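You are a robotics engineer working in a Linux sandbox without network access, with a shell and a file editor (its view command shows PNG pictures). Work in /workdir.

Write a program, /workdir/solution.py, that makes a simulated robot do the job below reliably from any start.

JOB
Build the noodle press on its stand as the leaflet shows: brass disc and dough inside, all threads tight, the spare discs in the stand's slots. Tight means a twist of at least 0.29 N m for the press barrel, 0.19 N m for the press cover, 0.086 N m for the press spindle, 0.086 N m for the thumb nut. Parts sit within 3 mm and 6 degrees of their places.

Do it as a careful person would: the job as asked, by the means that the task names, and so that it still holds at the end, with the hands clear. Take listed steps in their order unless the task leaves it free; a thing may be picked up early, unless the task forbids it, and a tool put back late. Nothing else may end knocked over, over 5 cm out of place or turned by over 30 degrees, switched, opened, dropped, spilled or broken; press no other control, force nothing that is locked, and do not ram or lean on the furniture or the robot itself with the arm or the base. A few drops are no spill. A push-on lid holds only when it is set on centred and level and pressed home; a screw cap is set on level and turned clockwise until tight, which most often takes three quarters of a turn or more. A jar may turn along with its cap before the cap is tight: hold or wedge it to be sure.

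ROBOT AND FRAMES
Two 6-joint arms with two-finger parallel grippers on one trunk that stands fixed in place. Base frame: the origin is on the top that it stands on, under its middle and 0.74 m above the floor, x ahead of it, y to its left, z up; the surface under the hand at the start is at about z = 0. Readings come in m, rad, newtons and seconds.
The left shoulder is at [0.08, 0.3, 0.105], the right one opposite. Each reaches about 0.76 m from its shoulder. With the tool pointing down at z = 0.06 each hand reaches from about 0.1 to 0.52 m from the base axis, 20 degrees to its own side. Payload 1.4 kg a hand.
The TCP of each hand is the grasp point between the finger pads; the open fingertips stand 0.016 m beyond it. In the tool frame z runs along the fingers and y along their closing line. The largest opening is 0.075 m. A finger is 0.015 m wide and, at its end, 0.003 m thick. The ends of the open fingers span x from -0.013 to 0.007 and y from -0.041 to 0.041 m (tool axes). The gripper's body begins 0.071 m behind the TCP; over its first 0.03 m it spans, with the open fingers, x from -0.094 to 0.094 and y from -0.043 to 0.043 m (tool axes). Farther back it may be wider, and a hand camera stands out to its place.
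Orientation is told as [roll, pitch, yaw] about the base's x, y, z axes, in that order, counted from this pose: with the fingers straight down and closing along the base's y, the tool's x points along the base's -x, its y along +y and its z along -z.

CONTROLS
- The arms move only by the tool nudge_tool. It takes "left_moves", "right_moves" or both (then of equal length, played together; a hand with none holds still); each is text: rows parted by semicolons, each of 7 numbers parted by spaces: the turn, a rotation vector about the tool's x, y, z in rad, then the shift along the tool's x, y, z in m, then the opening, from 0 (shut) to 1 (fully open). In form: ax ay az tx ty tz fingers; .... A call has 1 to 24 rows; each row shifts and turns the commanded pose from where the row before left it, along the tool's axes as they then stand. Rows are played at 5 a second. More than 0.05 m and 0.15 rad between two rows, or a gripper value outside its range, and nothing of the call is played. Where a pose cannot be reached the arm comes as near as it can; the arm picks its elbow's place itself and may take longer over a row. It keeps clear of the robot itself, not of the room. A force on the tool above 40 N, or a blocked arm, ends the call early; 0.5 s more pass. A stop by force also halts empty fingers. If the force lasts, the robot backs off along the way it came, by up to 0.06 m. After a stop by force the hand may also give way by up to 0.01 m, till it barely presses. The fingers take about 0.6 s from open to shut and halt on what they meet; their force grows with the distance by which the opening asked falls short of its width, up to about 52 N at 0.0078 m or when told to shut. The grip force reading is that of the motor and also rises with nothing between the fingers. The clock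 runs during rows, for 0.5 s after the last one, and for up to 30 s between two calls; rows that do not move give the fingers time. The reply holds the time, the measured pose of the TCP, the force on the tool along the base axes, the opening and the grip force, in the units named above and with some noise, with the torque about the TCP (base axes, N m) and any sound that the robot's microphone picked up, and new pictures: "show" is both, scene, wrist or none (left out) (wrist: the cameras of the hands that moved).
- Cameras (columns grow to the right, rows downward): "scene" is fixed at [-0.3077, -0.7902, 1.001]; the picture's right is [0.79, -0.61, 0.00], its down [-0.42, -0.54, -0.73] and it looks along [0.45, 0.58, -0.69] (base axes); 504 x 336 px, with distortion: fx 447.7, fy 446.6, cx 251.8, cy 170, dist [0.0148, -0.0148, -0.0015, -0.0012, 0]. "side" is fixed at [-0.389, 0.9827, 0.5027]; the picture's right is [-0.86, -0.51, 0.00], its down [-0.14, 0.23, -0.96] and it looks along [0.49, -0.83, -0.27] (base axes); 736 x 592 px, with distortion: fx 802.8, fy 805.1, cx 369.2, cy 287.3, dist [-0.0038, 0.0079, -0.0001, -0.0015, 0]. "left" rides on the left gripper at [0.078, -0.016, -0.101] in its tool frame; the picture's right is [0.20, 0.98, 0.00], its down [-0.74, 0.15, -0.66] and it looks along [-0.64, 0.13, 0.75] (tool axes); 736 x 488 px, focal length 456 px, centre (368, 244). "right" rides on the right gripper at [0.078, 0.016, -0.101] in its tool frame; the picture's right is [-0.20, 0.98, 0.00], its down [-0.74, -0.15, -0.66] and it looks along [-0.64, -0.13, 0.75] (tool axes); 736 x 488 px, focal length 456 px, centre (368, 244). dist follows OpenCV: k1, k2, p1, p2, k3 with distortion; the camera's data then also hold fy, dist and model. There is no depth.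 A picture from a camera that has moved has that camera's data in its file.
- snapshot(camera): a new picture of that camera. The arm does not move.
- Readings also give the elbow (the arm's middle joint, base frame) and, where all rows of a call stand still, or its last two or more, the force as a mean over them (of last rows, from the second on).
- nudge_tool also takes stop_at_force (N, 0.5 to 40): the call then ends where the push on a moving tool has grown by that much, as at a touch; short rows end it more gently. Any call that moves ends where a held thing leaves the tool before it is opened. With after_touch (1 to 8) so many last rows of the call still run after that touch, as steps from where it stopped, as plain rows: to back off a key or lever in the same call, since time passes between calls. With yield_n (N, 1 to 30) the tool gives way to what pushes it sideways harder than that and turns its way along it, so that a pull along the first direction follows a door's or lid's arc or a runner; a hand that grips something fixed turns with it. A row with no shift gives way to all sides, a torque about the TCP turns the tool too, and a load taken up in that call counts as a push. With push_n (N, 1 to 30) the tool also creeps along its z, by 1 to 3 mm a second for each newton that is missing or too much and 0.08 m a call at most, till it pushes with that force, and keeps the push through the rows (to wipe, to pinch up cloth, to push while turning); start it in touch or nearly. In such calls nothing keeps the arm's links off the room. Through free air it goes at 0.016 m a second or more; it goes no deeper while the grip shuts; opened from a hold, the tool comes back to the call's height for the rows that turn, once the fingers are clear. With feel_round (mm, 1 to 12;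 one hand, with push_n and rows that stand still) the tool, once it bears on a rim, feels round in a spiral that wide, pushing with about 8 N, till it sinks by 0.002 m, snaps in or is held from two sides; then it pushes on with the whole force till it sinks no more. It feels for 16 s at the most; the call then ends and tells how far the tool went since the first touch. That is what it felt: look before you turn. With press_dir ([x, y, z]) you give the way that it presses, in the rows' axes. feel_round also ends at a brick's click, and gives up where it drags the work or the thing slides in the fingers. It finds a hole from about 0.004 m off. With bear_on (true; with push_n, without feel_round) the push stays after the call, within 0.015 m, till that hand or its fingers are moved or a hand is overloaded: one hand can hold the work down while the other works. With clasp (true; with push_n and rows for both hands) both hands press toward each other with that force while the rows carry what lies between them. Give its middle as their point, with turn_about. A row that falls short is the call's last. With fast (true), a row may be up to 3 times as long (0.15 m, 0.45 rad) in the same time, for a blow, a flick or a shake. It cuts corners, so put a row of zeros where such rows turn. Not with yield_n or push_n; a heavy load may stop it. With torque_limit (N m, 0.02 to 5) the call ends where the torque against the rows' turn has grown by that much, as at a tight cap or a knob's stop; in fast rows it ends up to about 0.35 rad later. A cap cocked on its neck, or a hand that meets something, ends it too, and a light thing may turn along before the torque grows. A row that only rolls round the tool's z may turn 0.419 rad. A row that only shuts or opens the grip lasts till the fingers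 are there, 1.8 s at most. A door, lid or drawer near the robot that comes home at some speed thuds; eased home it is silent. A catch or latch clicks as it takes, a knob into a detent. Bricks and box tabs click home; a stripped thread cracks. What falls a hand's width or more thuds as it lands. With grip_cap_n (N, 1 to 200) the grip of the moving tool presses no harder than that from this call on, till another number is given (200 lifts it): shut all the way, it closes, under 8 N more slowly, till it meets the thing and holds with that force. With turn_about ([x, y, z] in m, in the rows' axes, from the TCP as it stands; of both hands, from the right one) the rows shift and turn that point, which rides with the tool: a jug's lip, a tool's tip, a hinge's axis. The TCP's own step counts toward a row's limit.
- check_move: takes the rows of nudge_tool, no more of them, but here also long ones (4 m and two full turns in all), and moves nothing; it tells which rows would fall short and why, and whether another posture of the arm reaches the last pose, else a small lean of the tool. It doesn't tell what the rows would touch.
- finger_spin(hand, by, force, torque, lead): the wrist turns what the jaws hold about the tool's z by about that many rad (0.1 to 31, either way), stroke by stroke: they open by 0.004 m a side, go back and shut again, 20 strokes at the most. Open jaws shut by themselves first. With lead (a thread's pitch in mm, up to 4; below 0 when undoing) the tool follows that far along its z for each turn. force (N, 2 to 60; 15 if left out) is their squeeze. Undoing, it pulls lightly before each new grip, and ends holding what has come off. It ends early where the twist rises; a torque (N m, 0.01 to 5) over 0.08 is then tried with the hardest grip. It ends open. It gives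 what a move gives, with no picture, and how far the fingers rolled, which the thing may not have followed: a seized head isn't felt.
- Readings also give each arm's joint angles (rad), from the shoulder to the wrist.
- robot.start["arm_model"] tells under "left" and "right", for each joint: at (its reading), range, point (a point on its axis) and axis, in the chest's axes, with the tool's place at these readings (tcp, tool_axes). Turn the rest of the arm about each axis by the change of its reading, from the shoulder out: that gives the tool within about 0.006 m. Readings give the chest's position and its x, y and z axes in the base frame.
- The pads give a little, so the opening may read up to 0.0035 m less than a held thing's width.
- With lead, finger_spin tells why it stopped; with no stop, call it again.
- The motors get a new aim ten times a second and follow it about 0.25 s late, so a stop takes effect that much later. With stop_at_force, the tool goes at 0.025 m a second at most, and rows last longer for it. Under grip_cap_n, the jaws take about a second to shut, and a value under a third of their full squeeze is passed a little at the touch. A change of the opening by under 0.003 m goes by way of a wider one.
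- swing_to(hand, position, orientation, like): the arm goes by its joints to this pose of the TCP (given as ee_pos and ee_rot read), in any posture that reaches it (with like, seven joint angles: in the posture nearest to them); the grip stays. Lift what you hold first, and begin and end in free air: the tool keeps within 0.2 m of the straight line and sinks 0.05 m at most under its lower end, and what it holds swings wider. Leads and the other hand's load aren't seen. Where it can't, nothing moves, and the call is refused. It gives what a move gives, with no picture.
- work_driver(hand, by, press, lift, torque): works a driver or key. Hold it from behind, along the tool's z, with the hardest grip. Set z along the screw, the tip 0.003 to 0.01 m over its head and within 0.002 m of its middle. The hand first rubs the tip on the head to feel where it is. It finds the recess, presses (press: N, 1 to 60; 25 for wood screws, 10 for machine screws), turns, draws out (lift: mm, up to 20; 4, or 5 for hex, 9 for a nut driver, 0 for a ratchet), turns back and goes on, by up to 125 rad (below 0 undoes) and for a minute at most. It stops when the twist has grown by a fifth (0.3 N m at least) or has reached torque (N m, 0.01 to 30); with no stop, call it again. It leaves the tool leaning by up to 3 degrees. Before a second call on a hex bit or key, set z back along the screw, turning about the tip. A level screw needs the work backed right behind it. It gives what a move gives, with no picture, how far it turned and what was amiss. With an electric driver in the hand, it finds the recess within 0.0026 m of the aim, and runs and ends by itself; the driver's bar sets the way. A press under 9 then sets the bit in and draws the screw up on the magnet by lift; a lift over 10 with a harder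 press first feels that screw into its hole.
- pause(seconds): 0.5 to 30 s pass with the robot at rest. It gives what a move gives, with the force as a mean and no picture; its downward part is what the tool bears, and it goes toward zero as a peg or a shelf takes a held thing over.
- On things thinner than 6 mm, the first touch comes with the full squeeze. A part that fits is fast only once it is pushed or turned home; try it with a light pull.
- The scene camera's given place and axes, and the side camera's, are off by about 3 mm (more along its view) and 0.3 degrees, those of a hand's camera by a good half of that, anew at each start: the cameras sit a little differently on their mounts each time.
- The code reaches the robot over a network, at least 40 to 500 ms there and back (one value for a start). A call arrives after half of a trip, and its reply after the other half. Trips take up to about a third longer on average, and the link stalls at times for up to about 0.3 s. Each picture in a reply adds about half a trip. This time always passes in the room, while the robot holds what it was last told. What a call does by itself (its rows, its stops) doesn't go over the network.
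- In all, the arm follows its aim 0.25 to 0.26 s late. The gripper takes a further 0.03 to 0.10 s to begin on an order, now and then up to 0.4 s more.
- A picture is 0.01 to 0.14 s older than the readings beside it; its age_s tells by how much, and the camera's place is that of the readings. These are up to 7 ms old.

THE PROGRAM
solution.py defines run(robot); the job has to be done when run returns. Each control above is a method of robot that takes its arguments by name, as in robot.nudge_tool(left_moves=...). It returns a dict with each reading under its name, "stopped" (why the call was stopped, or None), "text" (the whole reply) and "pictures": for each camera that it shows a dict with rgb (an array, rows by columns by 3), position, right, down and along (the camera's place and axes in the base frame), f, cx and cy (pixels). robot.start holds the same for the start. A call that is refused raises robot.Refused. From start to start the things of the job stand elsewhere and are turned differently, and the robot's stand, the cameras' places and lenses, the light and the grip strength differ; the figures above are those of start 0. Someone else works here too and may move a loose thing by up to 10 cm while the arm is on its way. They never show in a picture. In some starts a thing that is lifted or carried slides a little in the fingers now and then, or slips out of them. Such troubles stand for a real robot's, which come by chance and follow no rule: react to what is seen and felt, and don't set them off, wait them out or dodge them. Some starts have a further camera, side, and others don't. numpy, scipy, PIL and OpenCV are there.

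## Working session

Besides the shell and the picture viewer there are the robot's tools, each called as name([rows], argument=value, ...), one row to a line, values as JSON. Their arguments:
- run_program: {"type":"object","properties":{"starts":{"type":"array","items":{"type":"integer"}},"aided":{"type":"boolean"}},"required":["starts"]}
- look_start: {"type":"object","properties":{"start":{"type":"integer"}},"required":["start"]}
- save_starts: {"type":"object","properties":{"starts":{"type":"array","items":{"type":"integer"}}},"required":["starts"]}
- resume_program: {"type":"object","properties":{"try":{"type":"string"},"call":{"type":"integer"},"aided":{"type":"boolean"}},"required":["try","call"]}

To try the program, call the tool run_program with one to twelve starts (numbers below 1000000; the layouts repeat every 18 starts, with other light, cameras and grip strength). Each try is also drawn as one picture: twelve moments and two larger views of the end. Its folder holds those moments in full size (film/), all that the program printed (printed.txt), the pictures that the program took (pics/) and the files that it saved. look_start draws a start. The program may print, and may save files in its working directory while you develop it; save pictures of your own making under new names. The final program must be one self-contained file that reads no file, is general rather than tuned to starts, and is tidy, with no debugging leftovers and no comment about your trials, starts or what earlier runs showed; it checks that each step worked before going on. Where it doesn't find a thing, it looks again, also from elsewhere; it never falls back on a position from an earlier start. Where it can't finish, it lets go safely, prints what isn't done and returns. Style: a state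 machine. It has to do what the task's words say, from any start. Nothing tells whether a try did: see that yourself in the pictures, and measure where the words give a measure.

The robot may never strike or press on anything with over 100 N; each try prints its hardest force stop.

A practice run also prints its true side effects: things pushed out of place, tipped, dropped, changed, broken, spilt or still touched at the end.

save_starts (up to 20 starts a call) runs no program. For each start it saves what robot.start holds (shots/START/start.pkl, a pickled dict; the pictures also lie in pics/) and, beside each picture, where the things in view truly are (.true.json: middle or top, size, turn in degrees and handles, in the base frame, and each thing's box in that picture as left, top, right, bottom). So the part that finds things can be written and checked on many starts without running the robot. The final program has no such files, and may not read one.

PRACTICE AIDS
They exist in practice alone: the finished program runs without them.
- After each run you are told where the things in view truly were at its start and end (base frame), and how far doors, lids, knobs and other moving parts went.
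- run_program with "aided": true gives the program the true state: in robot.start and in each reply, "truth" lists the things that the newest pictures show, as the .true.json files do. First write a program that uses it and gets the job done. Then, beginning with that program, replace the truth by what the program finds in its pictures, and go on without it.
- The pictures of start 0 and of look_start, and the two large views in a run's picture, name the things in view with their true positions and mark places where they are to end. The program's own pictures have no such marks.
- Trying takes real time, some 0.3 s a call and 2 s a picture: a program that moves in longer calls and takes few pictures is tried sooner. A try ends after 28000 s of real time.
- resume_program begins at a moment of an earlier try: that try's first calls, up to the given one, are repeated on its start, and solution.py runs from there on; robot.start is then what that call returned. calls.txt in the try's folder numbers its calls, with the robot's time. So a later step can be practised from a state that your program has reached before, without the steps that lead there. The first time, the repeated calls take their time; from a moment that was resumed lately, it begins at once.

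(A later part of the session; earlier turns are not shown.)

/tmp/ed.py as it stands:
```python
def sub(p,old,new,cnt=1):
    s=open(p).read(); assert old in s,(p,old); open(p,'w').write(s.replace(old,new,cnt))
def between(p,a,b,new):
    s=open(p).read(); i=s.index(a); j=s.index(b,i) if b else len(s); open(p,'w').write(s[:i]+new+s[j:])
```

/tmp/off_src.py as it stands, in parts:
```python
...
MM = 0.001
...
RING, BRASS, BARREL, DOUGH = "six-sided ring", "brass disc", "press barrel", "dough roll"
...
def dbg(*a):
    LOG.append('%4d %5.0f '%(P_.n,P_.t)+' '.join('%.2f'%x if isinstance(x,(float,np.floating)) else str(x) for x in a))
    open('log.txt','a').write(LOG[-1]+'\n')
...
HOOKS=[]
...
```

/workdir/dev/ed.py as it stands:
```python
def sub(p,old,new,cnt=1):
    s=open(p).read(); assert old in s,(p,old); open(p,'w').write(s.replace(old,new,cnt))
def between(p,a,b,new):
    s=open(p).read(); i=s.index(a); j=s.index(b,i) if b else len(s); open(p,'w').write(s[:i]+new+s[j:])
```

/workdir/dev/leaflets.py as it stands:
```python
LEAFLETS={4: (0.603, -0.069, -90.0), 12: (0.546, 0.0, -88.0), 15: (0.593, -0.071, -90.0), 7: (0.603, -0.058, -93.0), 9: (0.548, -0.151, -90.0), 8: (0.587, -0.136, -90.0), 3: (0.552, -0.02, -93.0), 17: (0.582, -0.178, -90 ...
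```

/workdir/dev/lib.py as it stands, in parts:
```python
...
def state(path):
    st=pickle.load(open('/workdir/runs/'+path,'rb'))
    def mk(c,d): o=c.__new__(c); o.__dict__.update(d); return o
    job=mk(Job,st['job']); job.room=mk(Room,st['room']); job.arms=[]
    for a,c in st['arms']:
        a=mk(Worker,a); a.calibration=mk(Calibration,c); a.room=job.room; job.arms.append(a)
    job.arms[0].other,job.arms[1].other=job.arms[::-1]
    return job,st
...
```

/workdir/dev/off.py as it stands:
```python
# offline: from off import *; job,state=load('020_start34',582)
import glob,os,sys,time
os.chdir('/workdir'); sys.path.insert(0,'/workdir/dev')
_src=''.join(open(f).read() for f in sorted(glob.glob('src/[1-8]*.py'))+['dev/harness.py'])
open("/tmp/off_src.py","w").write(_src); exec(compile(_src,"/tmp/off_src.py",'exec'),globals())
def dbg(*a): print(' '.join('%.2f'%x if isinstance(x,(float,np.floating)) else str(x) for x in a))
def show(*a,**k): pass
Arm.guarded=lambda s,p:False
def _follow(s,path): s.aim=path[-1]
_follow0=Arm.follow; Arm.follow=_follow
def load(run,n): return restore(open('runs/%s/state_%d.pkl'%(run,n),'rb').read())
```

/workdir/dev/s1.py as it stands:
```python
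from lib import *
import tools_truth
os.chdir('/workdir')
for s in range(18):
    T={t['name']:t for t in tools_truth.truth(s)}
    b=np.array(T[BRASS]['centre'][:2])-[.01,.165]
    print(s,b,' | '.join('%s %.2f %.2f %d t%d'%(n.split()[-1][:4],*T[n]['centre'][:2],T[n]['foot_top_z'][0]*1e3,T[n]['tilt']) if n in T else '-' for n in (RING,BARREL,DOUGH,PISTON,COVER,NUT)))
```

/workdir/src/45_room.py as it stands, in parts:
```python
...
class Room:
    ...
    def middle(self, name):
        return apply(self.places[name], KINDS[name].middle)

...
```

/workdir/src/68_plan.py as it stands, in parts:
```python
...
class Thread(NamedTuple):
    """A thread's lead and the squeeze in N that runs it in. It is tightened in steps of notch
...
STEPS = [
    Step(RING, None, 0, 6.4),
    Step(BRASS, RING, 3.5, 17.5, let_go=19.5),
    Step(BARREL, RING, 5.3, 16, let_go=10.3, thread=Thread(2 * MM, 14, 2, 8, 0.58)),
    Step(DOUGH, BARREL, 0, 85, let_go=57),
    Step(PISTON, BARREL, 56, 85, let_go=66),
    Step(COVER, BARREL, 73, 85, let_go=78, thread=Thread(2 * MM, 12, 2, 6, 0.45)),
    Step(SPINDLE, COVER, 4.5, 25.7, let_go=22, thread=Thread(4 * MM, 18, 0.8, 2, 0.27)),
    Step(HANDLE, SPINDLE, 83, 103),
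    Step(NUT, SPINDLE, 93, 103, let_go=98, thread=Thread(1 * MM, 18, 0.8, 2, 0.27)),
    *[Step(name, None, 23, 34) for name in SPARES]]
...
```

```bash
cd /workdir; cat src/50_arm.py src/55_hand.py; cat dev/harness.py dev/y1.py
```

```text
# ---------------------------------------------------------------------------------------------
# One arm: moving it exactly in spite of its soft joints, and looking through its camera
# ---------------------------------------------------------------------------------------------

STIFFNESS = np.array([80.0, 80, 80, 10, 10, 10])
FRICTION_LAG = np.array([5, 9, 9, 6.5, 5, 4.5]) * 1e-3
ROWS_PER_CALL = 24


class Setback(Exception):
    """A step did not go as planned."""


def eased(count):
    """Fractions of a way, one for each row, that start and stop gently."""
    rows = np.arange(count) + 0.5
    speed = np.minimum(np.minimum(rows + 0.5, count - rows) / 2, 1)
    return np.cumsum(speed) / speed.sum()


def row(start, goal, opening):
    step = inv(start) @ goal
    numbers = (*rotvec(step), *step[:3, 3], np.clip(opening / FULL_OPENING, 0, 1))
    return " ".join("%.7f" % number for number in numbers)


class Arm:
    """command is the pose that the robot was last given, aim the joint angles that are meant, lead
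    the way that each joint last went, and trim what makes up for a miss. held is the pose of the
    load in the tool frame, and gripped the width at which the fingers met it."""

    def __init__(self, robot, hand):
        self.robot, self.hand, self.reply = robot, hand, robot.start
        self.calibration = Calibration(hand)
        self.command, self.aim, self.lead, self.trim = self.reading, self.angles, 0.0, 0.0
        self.opening, self.grip_cap = FULL_OPENING, 200
        self.load, self.held, self.gripped = None, None, 0.0
        self.stated_mount = inv(self.reading) @ camera_pose(robot.start["pictures"][hand])
        self.mount = self.stated_mount

    @property
    def reading(self):
        rotation = Rotation.from_euler("xyz", self.reply[self.hand + "_ee_rot"]).as_matrix()
        return pose(self.reply[self.hand + "_ee_pos"], rotation @ FINGERS_DOWN)

    @property
    def angles(self):
        return joints(self.hand, self.reading)

    @property
    def lean(self):
        return np.clip((joints(self.hand, self.command) - self.angles) / 0.004, -1, 1)

    @property
    def tool(self):
        return self.calibration.tool(self.angles, self.lean)

    @property
    def aimed(self):
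        return self.calibration.tool(self.aim)

    @property
    def width(self):
        return self.reply[self.hand + "_grip_width"]

    @property
    def torque(self):
        """The torque against a clockwise turn about the vertical."""
        return self.reply[self.hand + "_torque"][2]

    @property
    def emptied(self):
        return ("left the tool" in (self.reply.get("stopped") or "")
                or self.reply[self.hand + "_grasp_force"] < 0.8
                or self.width < 0.7 * self.gripped - 2 * MM)

    def solve(self, tool):
        angles = self.calibration.angles(tool)
        if self.calibration.margin(angles).min() < 0:
            raise Setback("a pose is out of reach")
        return angles

    def send(self, commands, fast=False, **stops):
        """Plays joint commands, one a row. Tells whether one of the given stops cut that short."""
        rows, previous = [], joints(self.hand, self.command)
        longest = np.array([0.048, 0.147]) * (3 if fast else 1)
        for angles in np.clip(commands, JOINT_LOW + 0.004, JOINT_HIGH - 0.004):
            way = twist_between(self.command, chain(self.hand, angles)[0])
            pieces = int((norm(way.reshape(2, 3), axis=1) / longest).max()) + 1
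            for target in chain(self.hand, np.linspace(previous, angles, pieces + 1)[1:])[0]:
                rows.append(row(self.command, target, self.opening))
                self.command = target
            previous = angles
        for first in range(0, len(rows), ROWS_PER_CALL):
            moves = {self.hand + "_moves": ";".join(rows[first:first + ROWS_PER_CALL]), **stops}
            self.reply = self.robot.nudge_tool(grip_cap_n=self.grip_cap, fast=fast, **moves)
            if self.reply["stopped"]:
                self.halted()
                if stops and not self.emptied:
                    return True
                raise Setback(self.reply["stopped"])
            if "out of reach" in self.reply["text"]:
                self.regain_command()
                raise Setback("the %s arm fell short" % self.hand)
            if self.load and self.emptied:
                raise Setback("the %s has left the fingers" % self.load)
        return False

    def halted(self):
        self.command, self.aim, self.lead, self.trim = self.reading, self.angles, 0.0, 0.0

    def regain_command(self):
        """Sets the commanded pose to the present one, where it is only roughly known."""
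        self.halted()
        with suppress(self.robot.Refused):
            self.reply = self.robot.swing_to(hand=self.hand,
                                             position=self.reply[self.hand + "_ee_pos"],
                                             orientation=self.reply[self.hand + "_ee_rot"])

    def guarded(self, path):
        """Whether the robot would halt the arm on this path to keep it clear of itself."""
        some = np.unique(np.linspace(0, len(path) - 1, ROWS_PER_CALL).round().astype(int))
        tools = [self.command, *chain(self.hand, np.array(path)[some])[0]]
        rows = ";".join(row(a, b, self.opening) for a, b in zip(tools, tools[1:]))
        answer = self.robot.check_move(**{self.hand + "_moves": rows})["text"]
        dbg("  guard", answer[:300]) if "would meet" in answer else None
        return "would meet" in answer

    def commands(self, path, trim=0.0, press=0.0):
        """Commands that lead each joint along a path by what friction and the load hold it back,
        and that press down with so many newtons."""
        commands, lift = [], (KINDS[self.load].weight if self.load else 0) - press
        for angles in path:
            self.lead = np.clip(self.lead + (angles + trim - self.aim - self.trim) / 1.5e-3, -1, 1)
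            self.aim, self.trim = angles, trim
            tool, points, axes = chain(self.hand, angles)
            sag = lift * np.cross(axes, apply(tool, PAD) - points)[:, 2] / STIFFNESS
            commands.append(angles + trim + FRICTION_LAG * self.lead + sag)
        return commands

    def straight(self, start, goal, step_mm):
        """Joint angles along a straight line of the tool."""
        way = twist_between(start, goal)
        count = max(norm(way[:3]) / (step_mm * MM), norm(way[3:]) / 0.1)
        return self.solve(twisted(start, np.outer(eased(int(count + 2)), way), start[:3, 3]))

    def paced(self, corners, speed=1.0):
        """Joint angles, a row apart at travelling speed, along straight lines of the joints."""
        fine = np.vstack([np.linspace(a, b, 8) for a, b in zip(corners, corners[1:])])
        tools = chain(self.hand, fine)[0]
        shifts = norm(np.diff(tools[:, :3, 3], axis=0), axis=1)
        turns = norm(np.diff(tools[:, :3, :3], axis=0), axis=(1, 2)) / np.sqrt(2)
        rows = np.r_[0, np.cumsum(np.maximum(shifts / 0.04, turns / 0.135) / speed + 1e-6)]
        marks = eased(int(rows[-1] + 2.5)) * rows[-1]
        return np.transpose([np.interp(marks, rows, column) for column in fine.T])

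    def follow(self, path):
        self.send(self.commands([*path, path[-1]]))

    def move(self, *goals, step_mm=10.0):
        starts = (self.aimed, *goals)
        self.follow(np.vstack([self.straight(a, b, step_mm) for a, b in zip(starts, goals)]))

    def creep(self, goal):
        """Goes through free air by short steps, each of which makes up for some of the miss."""
        start = self.aimed
        way = twist_between(start, goal)
        for share in np.linspace(0, 1, int(norm(way[:3]) / (2.6 * MM)) + 2)[1:]:
            trim = self.trim + 0.5 * (self.aim - self.calibration.angles(self.tool))
            self.send(self.commands([self.solve(twisted(start, share * way, start[:3, 3]))], trim))
            dbg("  creep", share, twist_between(self.aimed, self.tool, (self.tool @ self.held)[:3, 3] if self.load else None) / U, self.trim * 1e3)

    def lower(self, goal):
        """Sinks by short steps to just under a goal, or until something bears the tool. Tells how
        high over the goal it ends."""
        height = (self.aimed - goal)[2, 3]
        while -2 * MM < (self.tool - goal)[2, 3] < height + 5.5 * MM:
            height -= 2.5 * MM
            self.send(self.commands([self.solve(shifted(goal, height * Z))], self.trim))
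        dbg("  lowered", height / MM, twist_between(goal, self.tool, (goal @ self.held)[:3, 3]) / U)
        return (self.tool - goal)[2, 3]

    def rub(self, goal, centre, count):
        """Goes to and fro over a goal, another way at each count, while a rim bears the load. Gives
        the goal, moved under the tool if that has sunk."""
        rows, height = (count + np.arange(1, ROWS_PER_CALL + 1) / ROWS_PER_CALL), self.tool[2, 3]
        shifts = rot(np.outer(3.7 * rows, Z)) @ X * np.sin(3 * np.pi * rows)[:, None]
        turns = np.outer(np.sin(2 * np.pi * rows), Z)
        twists = np.c_[shifts * min(3 + count / 2, 5) * MM, turns * min(2 + count, 6) * DEG]
        self.send(self.commands(self.solve(twisted(self.aimed, twists, centre)), self.trim))
        dbg("  rubbed", count, twist_between(goal, self.tool, centre) / U, self.reply[self.hand + "_wrist_force"])
        if self.tool[2, 3] > height - 2.5 * MM:
            return goal
        return twisted(goal, twist_between(goal, self.tool, centre) * [1, 1, 0, 0, 0, 1], centre)

    def arc(self, start, centre, angle, sink=0.0, step=0.14):
        """Joint angles that turn the tool clockwise about an upright axis."""
        twists = np.outer(eased(int(abs(angle) / step + 2.5)), np.r_[-sink * Z, -angle * Z])
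        return self.solve(twisted(start, twists, centre))

    def shut(self, squeeze):
        """Closes the fingers. On a soft thing they are then kept from going much further."""
        self.opening, self.grip_cap, soft = 0, squeeze, squeeze < 8
        self.send([joints(self.hand, self.command)] * (2 if soft else 1))
        self.gripped = self.width
        if soft:
            self.opening = self.width - 1.8 * MM

    def release(self, opening):
        """Takes the strain off the arm, and opens the fingers."""
        self.aim, self.lead, self.trim, self.load = self.angles, 0.0, 0.0, None
        self.send([self.aim])
        self.opening = min(opening, FULL_OPENING)
        self.send([self.aim] * 2)

    def find_mount(self, pictures):
        """Finds where the camera sits from how the open fingers show in its pictures."""
        views = [View(picture) for picture in pictures]
        for view in views:
            view.camera = self.stated_mount
        wires, offsets = finger_wires(self.hand, self.width), np.arange(-7, 7.1, 0.5) * MM
        moves = np.array([pose(self.stated_mount[:3, :3] @ [a, b, 0])
                          for a in offsets for b in offsets])
        best = moves[rate_moves(views, wires, np.eye(4), moves, 3).argmax()]
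        fit = Fit(views, wires, np.eye(4), spread(2, 0.2), (6, 4, 2),
                  pivot=self.stated_mount[:3, 3], start=best)
        self.mount = inv(fit.place) @ self.stated_mount

    def picture(self):
        return self.robot.snapshot(camera=self.hand)["pictures"][self.hand]

    def look(self):
        view = View(self.picture())
        view.camera = self.tool @ self.mount
        mask_fingers(view, self.tool, self.width)
        return view


class Worker(Arm):
    """An arm that knows the room and the other arm, and keeps clear of them."""

    def __init__(self, robot, hand):
        super().__init__(robot, hand)
        self.room, self.other = None, None

    def balls(self, angles, opening=None, loaded=False):
        opening = max(self.opening, self.width) if opening is None else opening
        finger = FINGER_BALLS + [0, opening / 2, 0, 0]
        local = np.vstack([finger, finger * [1, -1, 1, 1], HAND_BALLS])
        local[:, 1] *= -SIDE[self.hand]
        if loaded and self.load:
            corners = apply(self.held, KINDS[self.load].corners)
            local = np.vstack([np.c_[corners, np.zeros(len(corners))], local])
        _, points, axes = chain(self.hand, angles + self.calibration.values[:6])
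        links = [points[4] + 0.06 * axes[4], *np.linspace(points[3], points[2], 5)[:-1],
                 *np.linspace(points[2], points[1], 5), points[0] * [1, 1, 0.25]]
        centres = [apply(self.calibration.tool(angles), local[:, :3]),
                   apply(self.calibration.ends()[0], np.stack(links, -2))]
        return Balls(np.concatenate(centres, -2), np.r_[local[:, 3], LINK_RADII])

    def body(self):
        return self.balls(self.angles, self.width), np.eye(4)

    def gaps(self, angles, opening=None, without=(), beside=None, loaded=False):
        """How far the arm stays from each obstacle, from itself, and from the other arm, which
        stands where it is or at each of the joint angles in beside."""
        centres, radii = self.balls(angles, opening, loaded)
        free, free_radii = centres[..., :-UPRIGHT_LINKS, :], radii[:-UPRIGHT_LINKS]
        upright = centres[..., -UPRIGHT_LINKS:, :], radii[-UPRIGHT_LINKS:]
        guard = apply(self.calibration.tool(angles), GUARD_BALLS[:, :3] * [1, -SIDE[self.hand], 1])
        gaps = [(shape.distance(apply(inv(place), free)) - free_radii).min(-1)
                for shape, place in self.room.obstacles(without)]
        gaps += [ball_gaps(centres[..., :-len(LINK_RADII), :], radii[:-len(LINK_RADII)], *upright),
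                 ball_gaps(guard, GUARD_BALLS[:, 3], *upright)]
        gaps += [ball_gaps(free, free_radii, *self.other.balls(posture, loaded=True)) - 12 * MM
                 for posture in ([self.other.aim] if beside is None else beside)]
        return np.stack(gaps, -1)

    def dislike(self, tools, opening=None, without=(), beside=None):
        """A cost for each tool pose: for joints near their ends and for things near the arm."""
        angles = self.calibration.angles(tools)
        margin = self.calibration.margin(angles)
        cost, able = np.full(margin.shape, np.inf), margin > 0.05
        if able.any():
            gaps = np.maximum(self.gaps(angles[able], opening, without, beside), -2 * MM)
            crowding = np.where(gaps > -2 * MM, 2 * np.exp(-gaps / (4 * MM)), np.inf).sum(-1)
            cost[able] = (crowding + 3 * np.exp(-margin[able] / 0.08)
                          + 0.15 * norm(angles[able][:, 4:], axis=-1))
        return cost

    def berth(self, path):
        """The distance that a path keeps from things, but for leaving and reaching close quarters."""
        fine = np.vstack([np.linspace(a, b, 2, endpoint=False)
                          for a, b in zip([self.aim, *path], path)] + [path[-1]])
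        tools = chain(self.hand, fine)[0]
        wrists = apply(tools, -WRIST_TO_TCP) - shoulder(self.hand)
        if (self.calibration.margin(path).min() < min(self.calibration.margin(self.aim), 0)
                or norm(wrists[:, :2], axis=1).min() < 0.05):
            return -np.inf
        kept = gaps = self.gaps(fine, loaded=True)
        for end in (0, -1):
            away = norm((tools - tools[end])[:, :3, 3], axis=1)[:, None] + 1e-4
            kept = np.maximum(kept, (gaps - gaps[end] + 0.3 * np.abs(gaps[end]) + MM) / (6 * away))
        return kept.min()

    def toll(self, path):
        """A path's length in rows, and more for skimming the ground, where things get moved."""
        centres, radii = self.balls(np.array([self.aim, *path]), loaded=True)
        lowest = (centres[..., 2] - radii)[:, :-len(LINK_RADII)].min(1)
        strides = norm(np.diff(centres[:, 0, :2], axis=0), axis=1)
        return len(path) + 100 * strides[lowest[1:] + lowest[:-1] < 0.21].sum()

    def retreats(self, angles):
        """These joint angles, and some that draw the tool up or back from there."""
        tool = self.calibration.tool(angles)
        back = self.calibration.angles(shifted(tool @ pose(-0.07 * Z), 0.01 * Z))
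        return [angles, self.raised(back, 0),
                *(self.raised(angles, height) for height in (0.04, 0.09, 0.15, 0.22))]

    def clear_ways(self, goal):
        """Paths over and round things, the best first. Where all are tight it varies the roomiest,
        and by and by makes do with less room at less speed."""
        rng, tight = np.random.default_rng(0), []
        ways = [(a, (a + b) / 2, b) for a in self.retreats(self.aim) for b in self.retreats(goal)]
        for wanted in np.geomspace(25, 6, 12) * MM:
            paths = [(self.paced([self.aim, *way, goal]), way) for way in ways]
            for path, way in sorted(paths, key=lambda pair: self.toll(pair[0])):
                berth = self.berth(path)
                if berth > wanted:
                    dbg("way", berth / MM, wanted < 0.025, len(path))
                    yield self.paced([self.aim, *way, goal], min(berth / 0.025, 1))
                else:
                    tight.append((berth, way))
            best, tight = best_first(tight)[:6], []
            ways = best + list(rng.normal(best * 5, 8 * wanted))

    def way_to(self, goal):
        if self.gaps(goal, loaded=True).min() > -3 * MM:
            for path in islice(self.clear_ways(goal), 12):
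                if not self.guarded(path):
                    return path
        raise Setback("no clear way for the %s arm" % self.hand)

    def travel(self, tool):
        goal = self.solve(tool)
        if norm(goal - self.aim) > 0.02:
            self.follow(self.way_to(goal))

    def travel_to_best(self, tools, costs):
        """Goes to the least disliked of some poses to which there is a way; tells if it did."""
        for index in np.argsort(costs)[:min(4, np.isfinite(costs).sum())]:
            try:
                path = self.way_to(self.solve(tools[index]))
            except Setback:
                continue
            self.follow(path)
            return True
        return False

    def raised(self, angles, height, margin=0.15):
        """The joint angles with the tool so much higher, tipped outward as far as that needs."""
        tool = shifted(self.calibration.tool(angles), height * Z)
        tips = np.outer(np.arange(0, 1.3, 0.02), [np.sin(angles[0]), -np.cos(angles[0]), 0])
        choices = self.calibration.angles(turn_about(tool[:3, 3], tips) @ tool)
        return choices[np.minimum(self.calibration.margin(choices), margin).argmax()]

    def lift(self, height):
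        heights = eased(int(height / 0.009 + 2)) * height
        self.follow([self.raised(self.aim, up, np.clip(self.calibration.margin(self.aim), 0, 0.05))
                     for up in heights])

    def polar(self, reach, bearing, height, pitch, yaw=0):
        """A tool pose told from the arm's foot; bearing and yaw count outward, in degrees."""
        tool = (pose(shoulder(self.hand) * [1, 1, 0]) @ about(Z, SIDE[self.hand] * bearing * DEG)
                @ pose([reach, 0, height]) @ about(Z, SIDE[self.hand] * yaw * DEG)
                @ about(Y, np.pi - pitch * DEG))
        return self.calibration.tool(self.raised(self.calibration.angles(tool), 0, 0.04))

    @property
    def parked(self):
        return self.polar(0.25, 0, 0.2, 25)

    def park(self):
        self.travel(self.parked)

    def view_from(self, point, distances, pitches, yaws, slant=35, beside=None, floor=0.11):
        """Goes where the camera sees a point, slant degrees off the tool's axis, if it can."""
        eye, bearing = self.mount[:3, 3], heading(point - shoulder(self.hand))
        ray = np.sin(slant * DEG) * unit(-eye * [1, 1, 0]) + np.cos(slant * DEG) * Z
        distance, pitch, yaw = np.reshape(np.meshgrid(distances, pitches, yaws), (3, -1))
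        tools = (pose(point) @ about(Z, bearing + yaw * DEG) @ about(Y, np.pi - pitch * DEG)
                 @ pose(-eye - np.outer(distance, ray)))
        costs = self.dislike(tools, beside=beside) + 8 * distance + pitch * DEG
        things = [*self.room.things(), self.other.body()]
        for index in np.flatnonzero(np.isfinite(costs)):
            camera = apply(tools[index], eye)
            before = point + 0.05 * unit(camera - point) + 0.015 * np.array([X, -X, Y, -Y])
            costs[index] += hidden(before, camera, things).sum()
        return self.travel_to_best(tools, np.where(tools[:, 2, 3] > floor, costs, np.inf))


# ---- development harness ----
import pickle,base64,zlib,traceback,time,os
np.set_printoptions(precision=2,suppress=True,linewidth=200)
U=np.array([MM]*3+[DEG]*3)
class Proxy:
    def __init__(s,r,n=0): s.r=r;s.start=r.start;s.Refused=r.Refused;s.n=n;s.t=r.start.get('time',0);s.truth={};s.note(r.start)
    def note(s,x):
        s.t=x.get('time',s.t)
        for t in x.get('truth') or []:
            o=s.truth.get(t['name']); s.truth[t['name']]=t
            if o and not (JOB[0] and JOB[0].step and JOB[0].step.name==t['name'] and STATE_[0]!='pick') and 'pakoda' not in t['name'] and norm(np.subtract(o['centre'],t['centre']))>0.0035: dbg('  !! MOVED',t['name'],o['centre'],t['centre'],t['yaw'],t['tilt'])
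    def __getattr__(s,k):
        f=getattr(s.r,k)
        def g(**a):
            x=f(**a);s.n+=1;s.note(x);s.last=x
            for line in x.get('text','').split('\n'):
                if k!='check_move' and any(w in line.lower() for w in('sound','heard','stopp','short','reach','clear of')): dbg('  !!',line[:300])
            return x
        return g
P_=None;JOB=[None];BUSY=set();LOG=[];SHOWN=[0]
def dbg(*a):
    LOG.append('%4d %5.0f '%(P_.n,P_.t)+' '.join('%.2f'%x if isinstance(x,(float,np.floating)) else str(x) for x in a))
    open('log.txt','a').write(LOG[-1]+'\n')
def show(tag,views,items,size=None):
    ims=[]
    sh,pl=items[0]; pts=apply(pl,sh.rows[:,:3]); c=(pts.max(0)+pts.min(0))/2; rad=size or max(norm(pts-c,axis=1).max()*1.5,0.035)
    for v in views[-3:]:
        r=rad*v.focal[0]/norm(c-v.eye); sc=160/r; u=v.project(c)
        M=np.array([[sc,0,160-sc*u[0]],[0,sc,160-sc*u[1]]]); im=cv2.warpAffine(np.ascontiguousarray(v.rgb[:,:,::-1]),M,(320,320),flags=cv2.INTER_CUBIC)
        for k,(s,p) in enumerate(items):
            q,_=v.contour(s,p); q=q[v.sees(q,items[:k]+items[k+1:])]
            for w in v.project(q)*sc+M[:,2]: cv2.circle(im,(int(round(w[0])),int(round(w[1]))),1,[(0,255,0),(255,0,255),(255,255,0)][k%3],-1)
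        im=np.ascontiguousarray(im[::-1,::-1]); cv2.putText(im,'%d %s'%(P_.n,tag),(3,14),0,0.5,(0,0,255),1); ims.append(im)
    SHOWN[0]+=1; cv2.imwrite('d%04d_%03d_%s.jpg'%(P_.n,SHOWN[0],tag),np.hstack(ims))
def keep(tag,views,extra):
    o=[]
    for v in views:
        o.append((cv2.imencode('.jpg',v.rgb,[1,97])[1],cv2.imencode('.png',v.free)[1],v.camera,v.focal,v.centre,v.lens))
    seen={}; flatten(JOB[0],seen)
    pickle.dump((o,extra,zlib.compress(pickle.dumps((P_.n,seen,id(JOB[0]),STATE_[0],P_.truth)))),open('k_%s_%d.pkl'%(tag,P_.n),'wb'))
def kept(path):
    o,extra,blob=pickle.load(open(path,'rb')); V=[]
    for r,f,*rest in o:
        v=View.__new__(View); v.rgb=cv2.imdecode(r,1); v.free=cv2.imdecode(f,0); v.camera,v.focal,v.centre,v.lens=rest; v.edge_maps={}; V.append(v)
    job=restore(blob)[0]
    for v in V: v.blockers=[max(job.arms,key=lambda a:norm(apply(a.tool,a.mount[:3,3])-v.eye)*(1 if a is job.arm else 0.001)).body()] if job.arm else []
    return V,extra,job,pickle.loads(zlib.decompress(blob))[-1]
STATE_=['']
import io
CLS={c.__name__:c for c in(Job,Worker,Room,Eyes,Planner,Calibration)}
def flatten(o,seen):
    if o is P_: return ('@',)
    if isinstance(o,Step): return ('@step',o.name)
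    if isinstance(o,Kind): return ('@kind',[k for k in KINDS if KINDS[k] is o][0])
    if isinstance(o,Grip): return ('@grip',tuple(o))
    if type(o).__name__ in CLS:
        if id(o) not in seen: seen[id(o)]=None; seen[id(o)]=(type(o).__name__,{k:flatten(v,seen) for k,v in o.__dict__.items()})
        return ('@obj',id(o))
    if isinstance(o,dict): return {k:flatten(v,seen) for k,v in o.items() if k!='pictures'}
    if isinstance(o,(list,tuple)): return [flatten(v,seen) for v in o]
    return o
def inflate(seen,root):
    objs={i:CLS[c].__new__(CLS[c]) for i,(c,d) in seen.items()}
    def f(o):
        if isinstance(o,tuple): return P_ if o[0]=='@' else [s for s in STEPS if s.name==o[1]][0] if o[0]=='@step' else KINDS[o[1]] if o[0]=='@kind' else Grip(*o[1]) if o[0]=='@grip' else objs[o[1]]
        if isinstance(o,dict): return {k:f(v) for k,v in o.items()}
        return [f(v) for v in o] if isinstance(o,list) else o
    for i,(c,d) in seen.items(): objs[i].__dict__.update(DEFAULTS.get(c,{})); objs[i].__dict__.update(f(d))
    return objs[root]
DEFAULTS={}
HOOKS=[]
def mark(job,state):
    JOB[0]=job; STATE_[0]=state.__name__; seen={}; flatten(job,seen)
    dbg('==',state.__name__,job.step and job.step.name,'real %.0f'%(time.time()-T0))
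    if state.__name__ not in('find','wake'): open('state_%d.pkl'%P_.n,'wb').write(zlib.compress(pickle.dumps((P_.n,seen,id(job),state.__name__,P_.truth))))
    for h in HOOKS: h(job,state)
def restore(blob):
    n,seen,root,name,truth=pickle.loads(zlib.decompress(blob))
    if P_: P_.n=n; P_.truth={**truth,**P_.truth}
    job=inflate(seen,root); return job,getattr(job,name)
def tell(*names):
    o=[]
    for n in names:
        t=P_.truth.get(n)
        if t: o+=[n[-7:],(np.array(t['centre'][:2]+t['foot_top_z'])*1e3).round().astype(int),'yaw %d tilt %d'%(t['yaw'],t['tilt'])]
    if o: dbg('  TRUTH',*o)
T0=time.time()
SENT=[];_send=Arm.send
def send_(s,commands,**k):
    before=s.angles
    try: return _send(s,commands,**k)
    finally:
        with open('sent.pkl','ab') as f: pickle.dump((P_.n,s.hand,getattr(s,'load',None),STATE_[0],np.array(commands),before,s.angles,s.aim,{q:s.reply[s.hand+'_'+q] for q in('wrist_force','torque','grip_width','grasp_force')}),f)
Arm.send=send_
def run(robot):
    global P_
    P_=Proxy(robot)
    try:
        if 'STATE' in globals(): job,state=restore(base64.b64decode(STATE))
        else: job=Job(P_); state=job.wake
        job.run(state)
    except Exception: dbg(traceback.format_exc()); print(LOG[-1][-200:])
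    dbg('real',time.time()-T0,'cpu',time.process_time())
def lost_hook(job,state):
    if state.__name__=='choose_step' and job.step and job.step.name not in SPARES and job.step.name in P_.truth:
        if norm(np.array(P_.truth[job.step.name]['centre'][:2])-job.room.stand[:2,3])>0.03: raise RuntimeError('LOST')
HOOKS.append(lost_hook)
def budget_hook(job,state):
    if job.setbacks>3 or job.states>40: raise RuntimeError('BUDGET')
HOOKS.append(budget_hook)
```

```bash
cd /workdir; cat dev/y5.py dev/y6.py dev/y3.py; sed -n 1,60p dev/mock.py; nproc; free -g
```

```text
FLIPPED=[]
def flip_hook(job,state):
    if state.__name__=='pick' and job.step.name==BARREL and not FLIPPED and norm(job.room.middle(BARREL)[:2]-[0.317,0.357])<0.012:
        FLIPPED.append(1); job.room.put(BARREL,job.room.places[BARREL]@job.step.kind.over); dbg('FLIPPED')
HOOKS.append(flip_hook)
def creep_hook(job,state):
    if state.__name__!='tighten': return
    arm,step=job.arm,job.step; start=0.25*job.sweep; name,parent=step.name,step.parent
    LIM,PRESS,N=(0.55,8,70) if name==BARREL else (0.33,4,110)
    arm.follow(arm.arc(job.stroke_pose(0),step.entry(job.room),start)); arm.shut(45); a=0; o=[]
    def go(a):
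        arm.send(arm.commands([arm.solve(job.stroke_pose(start+a*DEG))],press=PRESS)); T=P_.truth
        o.append('%d/%d/%d'%(a,(T[name]['yaw']-T[parent]['yaw'])%360,100*arm.torque))
    for c in range(N):
        a+=(2 if arm.torque<LIM-0.2 else 1 if arm.torque<LIM else 0); go(a)
    dbg('TEST on',' '.join(o)); o=[]; tell(name,parent,'press stand')
    for c in range(50):
        a-=(2 if -arm.torque<LIM-0.2 else 1 if -arm.torque<LIM else 0); go(a)
        if a<-start/DEG: break
    dbg('TEST off',' '.join(o)); o=[]; tell(name,parent,'press stand')
    for c in range(60):
        a+=(2 if arm.torque<LIM+0.1 else 1 if arm.torque<LIM+0.2 else 0); go(a)
    dbg('TEST on',' '.join(o)); o=[]; tell(name,parent,'press stand')
    raise RuntimeError('END')
HOOKS.append(creep_hook)
# after the job: undo test (even) or strip test (odd) on the nut
def end_hook(job,state):
    if state.__name__!='finish' or len(job.room.mounted)<12: return
    try:
        job.step=step=[s for s in STEPS if s.name==NUT][0]; job.planner=Planner(job.room,job.arms,step); job.grip=step.kind.grips[0]
        job.gauge=lambda:0; job.take_stance(); del job.gauge; arm=job.arm
        arm.move(job.stroke_pose(0)); start=0.4*job.sweep
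        arm.follow(arm.arc(job.stroke_pose(0),step.entry(job.room),start)); arm.shut(45)
        way=1 if P_.n%2 else -1
        for c in range(1,31):
            arm.send(arm.commands([arm.solve(job.stroke_pose(start+way*c*DEG))],press=6))
            dbg('TEST',way*c,arm.torque,arm.reply[arm.hand+'_wrist_force'],-twist_between(job.stroke_pose(start),arm.tool)[5]/DEG,[P_.truth[n]['yaw'] for n in(NUT,SPINDLE,COVER,BARREL,RING,'press stand')])
        arm.release(job.grip.opening); arm.lift(0.035)
    except Exception: dbg(traceback.format_exc())
HOOKS.append(end_hook)
# dry run of the whole state machine with a kinematic robot and no vision: mock.py "layouts" seed
import off,sys
from off import *
sys.path.insert(0,'/workdir'); import tools_truth
Arm.send=off._send; Arm.follow=off._follow0
from leaflets import LEAFLETS
def leaflet(lay,board):
    x,y,a=LEAFLETS.get(lay,(board[0,3]+0.26,board[1,3],-90)); return [pose([x,y,0])@about(Z,(a+90)*DEG)@pose([-0.104,0,0])@LEAFLET_LEAN]
class Fake:
    class Refused(Exception): pass
    def __init__(s):
        s.start=pickle.load(open('shots/0/start.pkl','rb')); s.r=dict(s.start); s.t=0; s.n=0; s.job=None; s.wrong='FLIP' in os.environ
    def nudge_tool(s,grip_cap_n=None,fast=False,torque_limit=None,**m):
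        (k,rows),=m.items(); h=k.split('_')[0]; arm=[a for a in s.job.arms if a.hand==h][0]; job=s.job
        rows=rows.split(';'); assert len(rows)<=24; s.t+=0.2*len(rows)+0.8; s.n+=1
        t=chain(h,arm.aim)[0]; s.r=dict(s.r); s.r[h+'_ee_pos']=t[:3,3]; s.r[h+'_ee_rot']=Rotation.from_matrix(t[:3,:3]@FINGERS_DOWN).as_euler('xyz')
        s.r[h+'_grip_width']=arm.opening or (job.grip.width if job.grip else 0); s.r[h+'_torque']=[0,0,1]; s.r['text']=''
        s.r['stopped']='torque' if torque_limit and job.placed and job.turns>(job.step.let_go-job.step.seat)/job.step.thread.lead-0.3 else None
        s.r[h+'_grasp_force']=10
        if s.wrong: s.r['stopped']=None; s.r[h+'_torque']=[0,0,0]
        return s.r
def dry(lay,seed,verbose=False):
    rng=np.random.default_rng(seed*100+lay); T={t['name']:t for t in tools_truth.truth(lay)}; out=[]
    board=pose(np.array(T[BRASS]['centre'])*[1,1,0]-[.01,.165,0]); R=Fake(); job=R.job=Job(R)
    def log(*a):
        if verbose: print(*a)
        if a[0]=='grasp': out.append('%s%d/%.0f'%(a[1][0],a[5],a[7]))
        if a[0]=='stroke' and isinstance(a[2],str): out.append('S%s%d,%d/%.0f'%(a[2][0],a[4],a[5],a[1]))
        if a[0]=='way' and (a[1]<20 or a[2]): out.append('w%d%s'%(a[1],'~'*int(a[2])))
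        if a[0]=='SETBACK': out.append('!!'+str(a[1]))
    off.dbg=log; off.tell=off.keep=lambda *a:0
    def mark(j,st):
        if st.__name__=='start_over': R.wrong=False
        if st.__name__=='find' and not j.setbacks: out.append('|'+j.step.name.split()[-1][:3])
    off.mark=mark; off.print=lambda *a:0
    job.room=Room(board); job.eyes=E=Eyes(job.room,job.arms)
    for a in job.arms: a.room=job.room; a.calibration.values[:6]=rng.normal(0,0.025,6); a.aim=a.solve(a.parked); a.send([a.aim])
    def seek():
        job.room.leaflets=leaflet(lay,board)
        for n in list(job.room.lost):
            t=T[n]; job.room.put(n,pose(t['centre'])@about(Z,t['yaw']*DEG)@about(X,t['tilt']*DEG)@pose(-KINDS[n].middle))
        pl=job.room.places[BARREL]
        if abs(pl[2,2])<.5 and (pl[1,2]<0)!=R.wrong: job.room.put(BARREL,pl@KINDS[BARREL].over)
    def square(arm):
        place=job.room.places[SPINDLE]; top=apply(place,SQUARE.high*Z)
        out.append('sq%d'%len(E.square_views(arm,top))); job.room.put(SPINDLE,place@about(Z,rng.uniform(0,1.57)))
    w=job.watch
    def watch(tools,sides):
        v=w(tools,sides)
        if len(v)<len(sides): out.append('W%d'%len(v))
        return v
    job.watch=watch
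    E.seek_lost=seek; E.look=E.refit=E.track_stand=lambda *a:None; E.see_load=E.seated=lambda *a:1; E.sight=lambda st,sh,g,d,v:(g,.5); E.see_square=square; E.locate=lambda st,g,v:(g,.5)
    t=time.time(); job.run(job.choose_step)
    print(lay,len(job.room.mounted),' '.join(out),'%.0fs cpu%.0f'%(R.t,time.time()-t),flush=True)
if __name__=='__main__':
    for lay in eval(sys.argv[1]): dry(lay,int(sys.argv[2]),len(sys.argv)>3)
2
               total        used        free      shared  buff/cache   available
Mem:               3           0           3           0           0           3
Swap:              0           0           0
```

```bash
cd /workdir/dev; export OMP_NUM_THREADS=1 OPENBLAS_NUM_THREADS=1; cat off.py; cat t2.py; python3 s1.py | cut -c1-220 | head -40
```

```text
# offline: from off import *; job,state=load('020_start34',582)
import glob,os,sys,time
os.chdir('/workdir'); sys.path.insert(0,'/workdir/dev')
_src=''.join(open(f).read() for f in sorted(glob.glob('src/[1-8]*.py'))+['dev/harness.py'])
open("/tmp/off_src.py","w").write(_src); exec(compile(_src,"/tmp/off_src.py",'exec'),globals())
def dbg(*a): print(' '.join('%.2f'%x if isinstance(x,(float,np.floating)) else str(x) for x in a))
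def show(*a,**k): pass
Arm.guarded=lambda s,p:False
def _follow(s,path): s.aim=path[-1]
_follow0=Arm.follow; Arm.follow=_follow
def load(run,n): return restore(open('runs/%s/state_%d.pkl'%(run,n),'rb').read())
import glob,re,sys
for part in ('barrel','cover'):
  for run in sorted(glob.glob('/workdir/runs/024_*')+glob.glob('/workdir/runs/033_*')):
    L=open(run+'/log.txt').read().split('\n'); o=[]; on=False
    for i,l in enumerate(L):
        if '==' in l:
            if on and 'check' in l: break
            on='tighten press '+part in l
            if on: o=[]
        if on and ' twist ' in l:
            y=[int(v) for v in re.findall(r'yaw (-?\d+)',L[i+1])]
            o.append(((y[0]-y[2])%360,float(l.split()[4])))
    if o: print(part,run[-8:],' '.join('%d:%d'%((a-o[-1][0]+180)%360-180,100*t) for a,t in o))
0 [ 0.29 -0.1 ] ring 0.36 0.14 12 t0 | barr 0.23 0.25 0 t0 | roll 0.16 -0.03 12 t0 | pist 0.34 0.24 0 t0 | cove 0.15 -0.21 -2 t19 | nut 0.21 -0.31 12 t0
1 [0.34 0.05] ring 0.27 0.30 12 t0 | barr 0.29 0.38 0 t0 | roll 0.42 0.39 0 t0 | pist 0.15 0.20 0 t0 | cove 0.15 -0.07 0 t0 | nut 0.27 -0.04 12 t0
2 [ 0.34 -0.05] ring 0.18 0.20 -1 t12 | barr 0.25 0.29 0 t0 | roll 0.16 0.04 -7 t90 | pist 0.28 0.09 12 t0 | cove 0.16 -0.12 0 t0 | nut 0.39 -0.26 12 t0
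3 [0.29 0.  ] ring 0.13 -0.10 -3 t13 | barr 0.37 0.19 12 t0 | roll 0.14 0.17 0 t0 | pist 0.26 0.32 0 t0 | cove 0.28 -0.34 0 t0 | nut 0.41 0.04 12 t0
4 [ 0.34 -0.05] ring 0.44 0.09 12 t0 | barr 0.49 0.21 0 t0 | roll 0.25 0.18 12 t0 | pist 0.36 0.29 0 t0 | cove 0.19 -0.23 -3 t15 | nut 0.45 -0.37 0 t0
5 [0.34 0.  ] ring 0.17 0.21 0 t0 | barr 0.32 0.38 -8 t90 | roll 0.27 0.11 12 t0 | pist 0.42 0.35 0 t0 | cove 0.50 -0.27 0 t0 | nut 0.16 0.00 0 t0
6 [0.34 0.05] ring 0.25 0.27 12 t0 | barr 0.50 0.41 -3 t90 | roll 0.15 0.16 0 t0 | pist 0.20 0.12 -2 t41 | cove 0.42 -0.30 0 t0 | nut 0.24 -0.16 12 t0
7 [ 0.34 -0.05] ring 0.20 0.11 -3 t21 | barr 0.19 0.27 0 t0 | roll 0.41 0.18 12 t0 | pist 0.18 -0.09 0 t0 | cove 0.49 -0.35 -2 t14 | nut 0.47 -0.18 12 t0
8 [ 0.34 -0.15] ring 0.41 0.16 -4 t18 | barr 0.19 0.19 -6 t90 | roll 0.30 0.20 0 t0 | pist 0.16 -0.06 0 t0 | cove 0.33 -0.48 0 t0 | nut 0.51 -0.43 0 t0
9 [ 0.29 -0.1 ] ring 0.22 0.20 12 t0 | barr 0.32 0.23 0 t0 | roll 0.13 -0.00 0 t0 | pist 0.39 0.06 12 t0 | cove 0.25 -0.29 12 t0 | nut 0.40 -0.43 0 t180
10 [ 0.34 -0.15] ring 0.18 -0.24 0 t0 | barr 0.18 0.09 0 t0 | roll 0.16 -0.02 0 t0 | pist 0.29 0.17 0 t0 | cove 0.25 -0.01 12 t0 | nut 0.40 -0.34 12 t0
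11 [ 0.34 -0.05] ring 0.16 -0.00 0 t0 | barr 0.33 0.19 12 t0 | roll 0.19 0.14 0 t0 | pist 0.22 0.23 12 t0 | cove 0.16 -0.08 0 t0 | nut 0.24 -0.17 12 t0
12 [0.29 0.  ] ring 0.18 0.13 12 t0 | barr 0.32 0.36 -9 t90 | roll 0.24 0.35 0 t0 | pist 0.37 0.35 0 t0 | cove 0.43 -0.32 -2 t13 | nut 0.14 -0.19 0 t0
13 [ 0.34 -0.1 ] ring 0.34 0.14 12 t0 | barr 0.15 0.08 0 t0 | roll 0.23 -0.03 12 t0 | pist 0.23 0.15 12 t0 | cove 0.41 -0.30 12 t0 | nut 0.43 -0.42 0 t0
14 [ 0.34 -0.05] ring 0.27 0.04 12 t0 | barr 0.28 0.32 -8 t90 | roll 0.28 0.13 12 t0 | pist 0.24 0.30 0 t0 | cove 0.45 -0.39 0 t0 | nut 0.18 -0.01 0 t0
15 [ 0.34 -0.15] ring 0.26 0.01 12 t0 | barr 0.23 0.10 12 t0 | roll 0.17 -0.06 -8 t90 | pist 0.36 0.19 0 t0 | cove 0.18 -0.36 0 t0 | nut 0.37 -0.36 12 t0
16 [ 0.34 -0.1 ] ring 0.25 -0.23 12 t0 | barr 0.43 0.12 12 t0 | roll 0.45 0.04 12 t0 | pist 0.17 0.13 0 t0 | cove 0.15 -0.09 0 t0 | nut 0.46 -0.29 12 t0
17 [ 0.34 -0.1 ] ring 0.27 0.00 12 t0 | barr 0.17 0.00 0 t0 | roll 0.52 0.15 0 t0 | pist 0.47 0.23 0 t0 | cove 0.33 -0.44 0 t0 | nut 0.25 -0.41 -3 t35
```

```bash
cd /workdir/dev; export OMP_NUM_THREADS=1 OPENBLAS_NUM_THREADS=1; python3 - <<'E'
from ed import *
sub('../src/68_plan.py','Thread(2 * MM, 12, 2, 6, 0.45)','Thread(2 * MM, 12, 2, 6, 0.53)')
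sub('../src/68_plan.py','Thread(4 * MM, 18, 0.8, 2, 0.27)','Thread(4 * MM, 18, 1.5, 5, 0.35)')
sub('../src/68_plan.py','Thread(1 * MM, 18, 0.8, 2, 0.27)','Thread(1 * MM, 18, 1.5, 5, 0.35)')
E
cat > y7.py <<'E'
def bare_hook(job,state):
    if state.__name__=='pick' and job.step.name==RING and len(STEPS)>5 and BARREL in job.room.places and norm(job.room.middle(BARREL)[:2]-[0.15,0.08])<0.02:
        STEPS[:]=[s for s in STEPS if s.name==RING or s.thread]; dbg('BARE')
HOOKS.append(bare_hook)
E
(python3 mock.py "[0,5,9]" 3 > /tmp/m1.txt 2>&1 &) ; python3 mock.py "[2,13,17]" 3 2>&1 | cut -c1-400; sleep 10; cut -c1-400 /tmp/m1.txt
```

```text
2 12 |rin l11/2 |dis l15/1 |bar l22/0 Sr29,140/2 |rol r30/3 w22~ |pis l29/1 |cov l29/1 w20~ Sr29,119/2 |spi r37/0 Sr59,119/2 |han sq3 r8/6 r37/2 |nut r37/1 Sr59,119/3 |dis r24/1 w26~ |dis r19/1 w29~ w23~ |dis r19/0 w22~ w29~ 1147s cpu33
13 12 |rin l22/1 |dis r15/1 |bar r15/0 Sr22,130/2 |rol r22/0 |pis r29/1 |cov r21/2 Sr29,130/2 w24~ |spi r29/0 Sr51,110/2 |han sq3 r8/6 l45/2 |nut r37/2 Sr51,110/3 |dis r14/1 w22~ |dis r19/1 w45~ w18~ w19~ |dis r24/0 w26~ 1173s cpu33
17 12 |rin l21/1 |dis r15/1 |bar r15/0 Sr22,130/2 |rol l37/0 |pis l29/1 |cov r22/1 Sr29,130/2 w25~ |spi r37/0 Sr51,110/3 w27~ |han sq3 r29/2 |nut r9/2 Sr51,110/3 |dis r19/1 w20~ |dis r19/0 w17~ w22~ |dis r24/0 w28~ 1139s cpu28
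0 12 |rin l15/1 w42~ |dis r15/1 |bar l22/0 Sr15,140/2 |rol r22/0 w22~ |pis l29/1 |cov l41/4 Sr29,140/2 |spi r37/0 Sl59,110/3 w24~ |han sq3 r0/6 r45/3 |nut r8/5 r37/1 Sr59,110/3 |dis r19/1 w24~ |dis r19/1 w29~ w20~ w16~ w17~ |dis r19/0 w24~ w23~ 1187s cpu42
5 12 |rin r45/2 |dis l15/1 |bar l26/3 w21~ Sl37,140/2 w22~ |rol r29/0 w18~ |pis l29/1 |cov r22/2 Sl30,119/2 w27~ |spi r37/0 Sl59,119/2 w45~ |han sq3 r37/2 |nut l37/1 Sl59,119/3 |dis r19/1 w19~ |dis r24/1 w23~ w25~ w23~ |dis r24/1 w23~ w21~ 1113s cpu34
```

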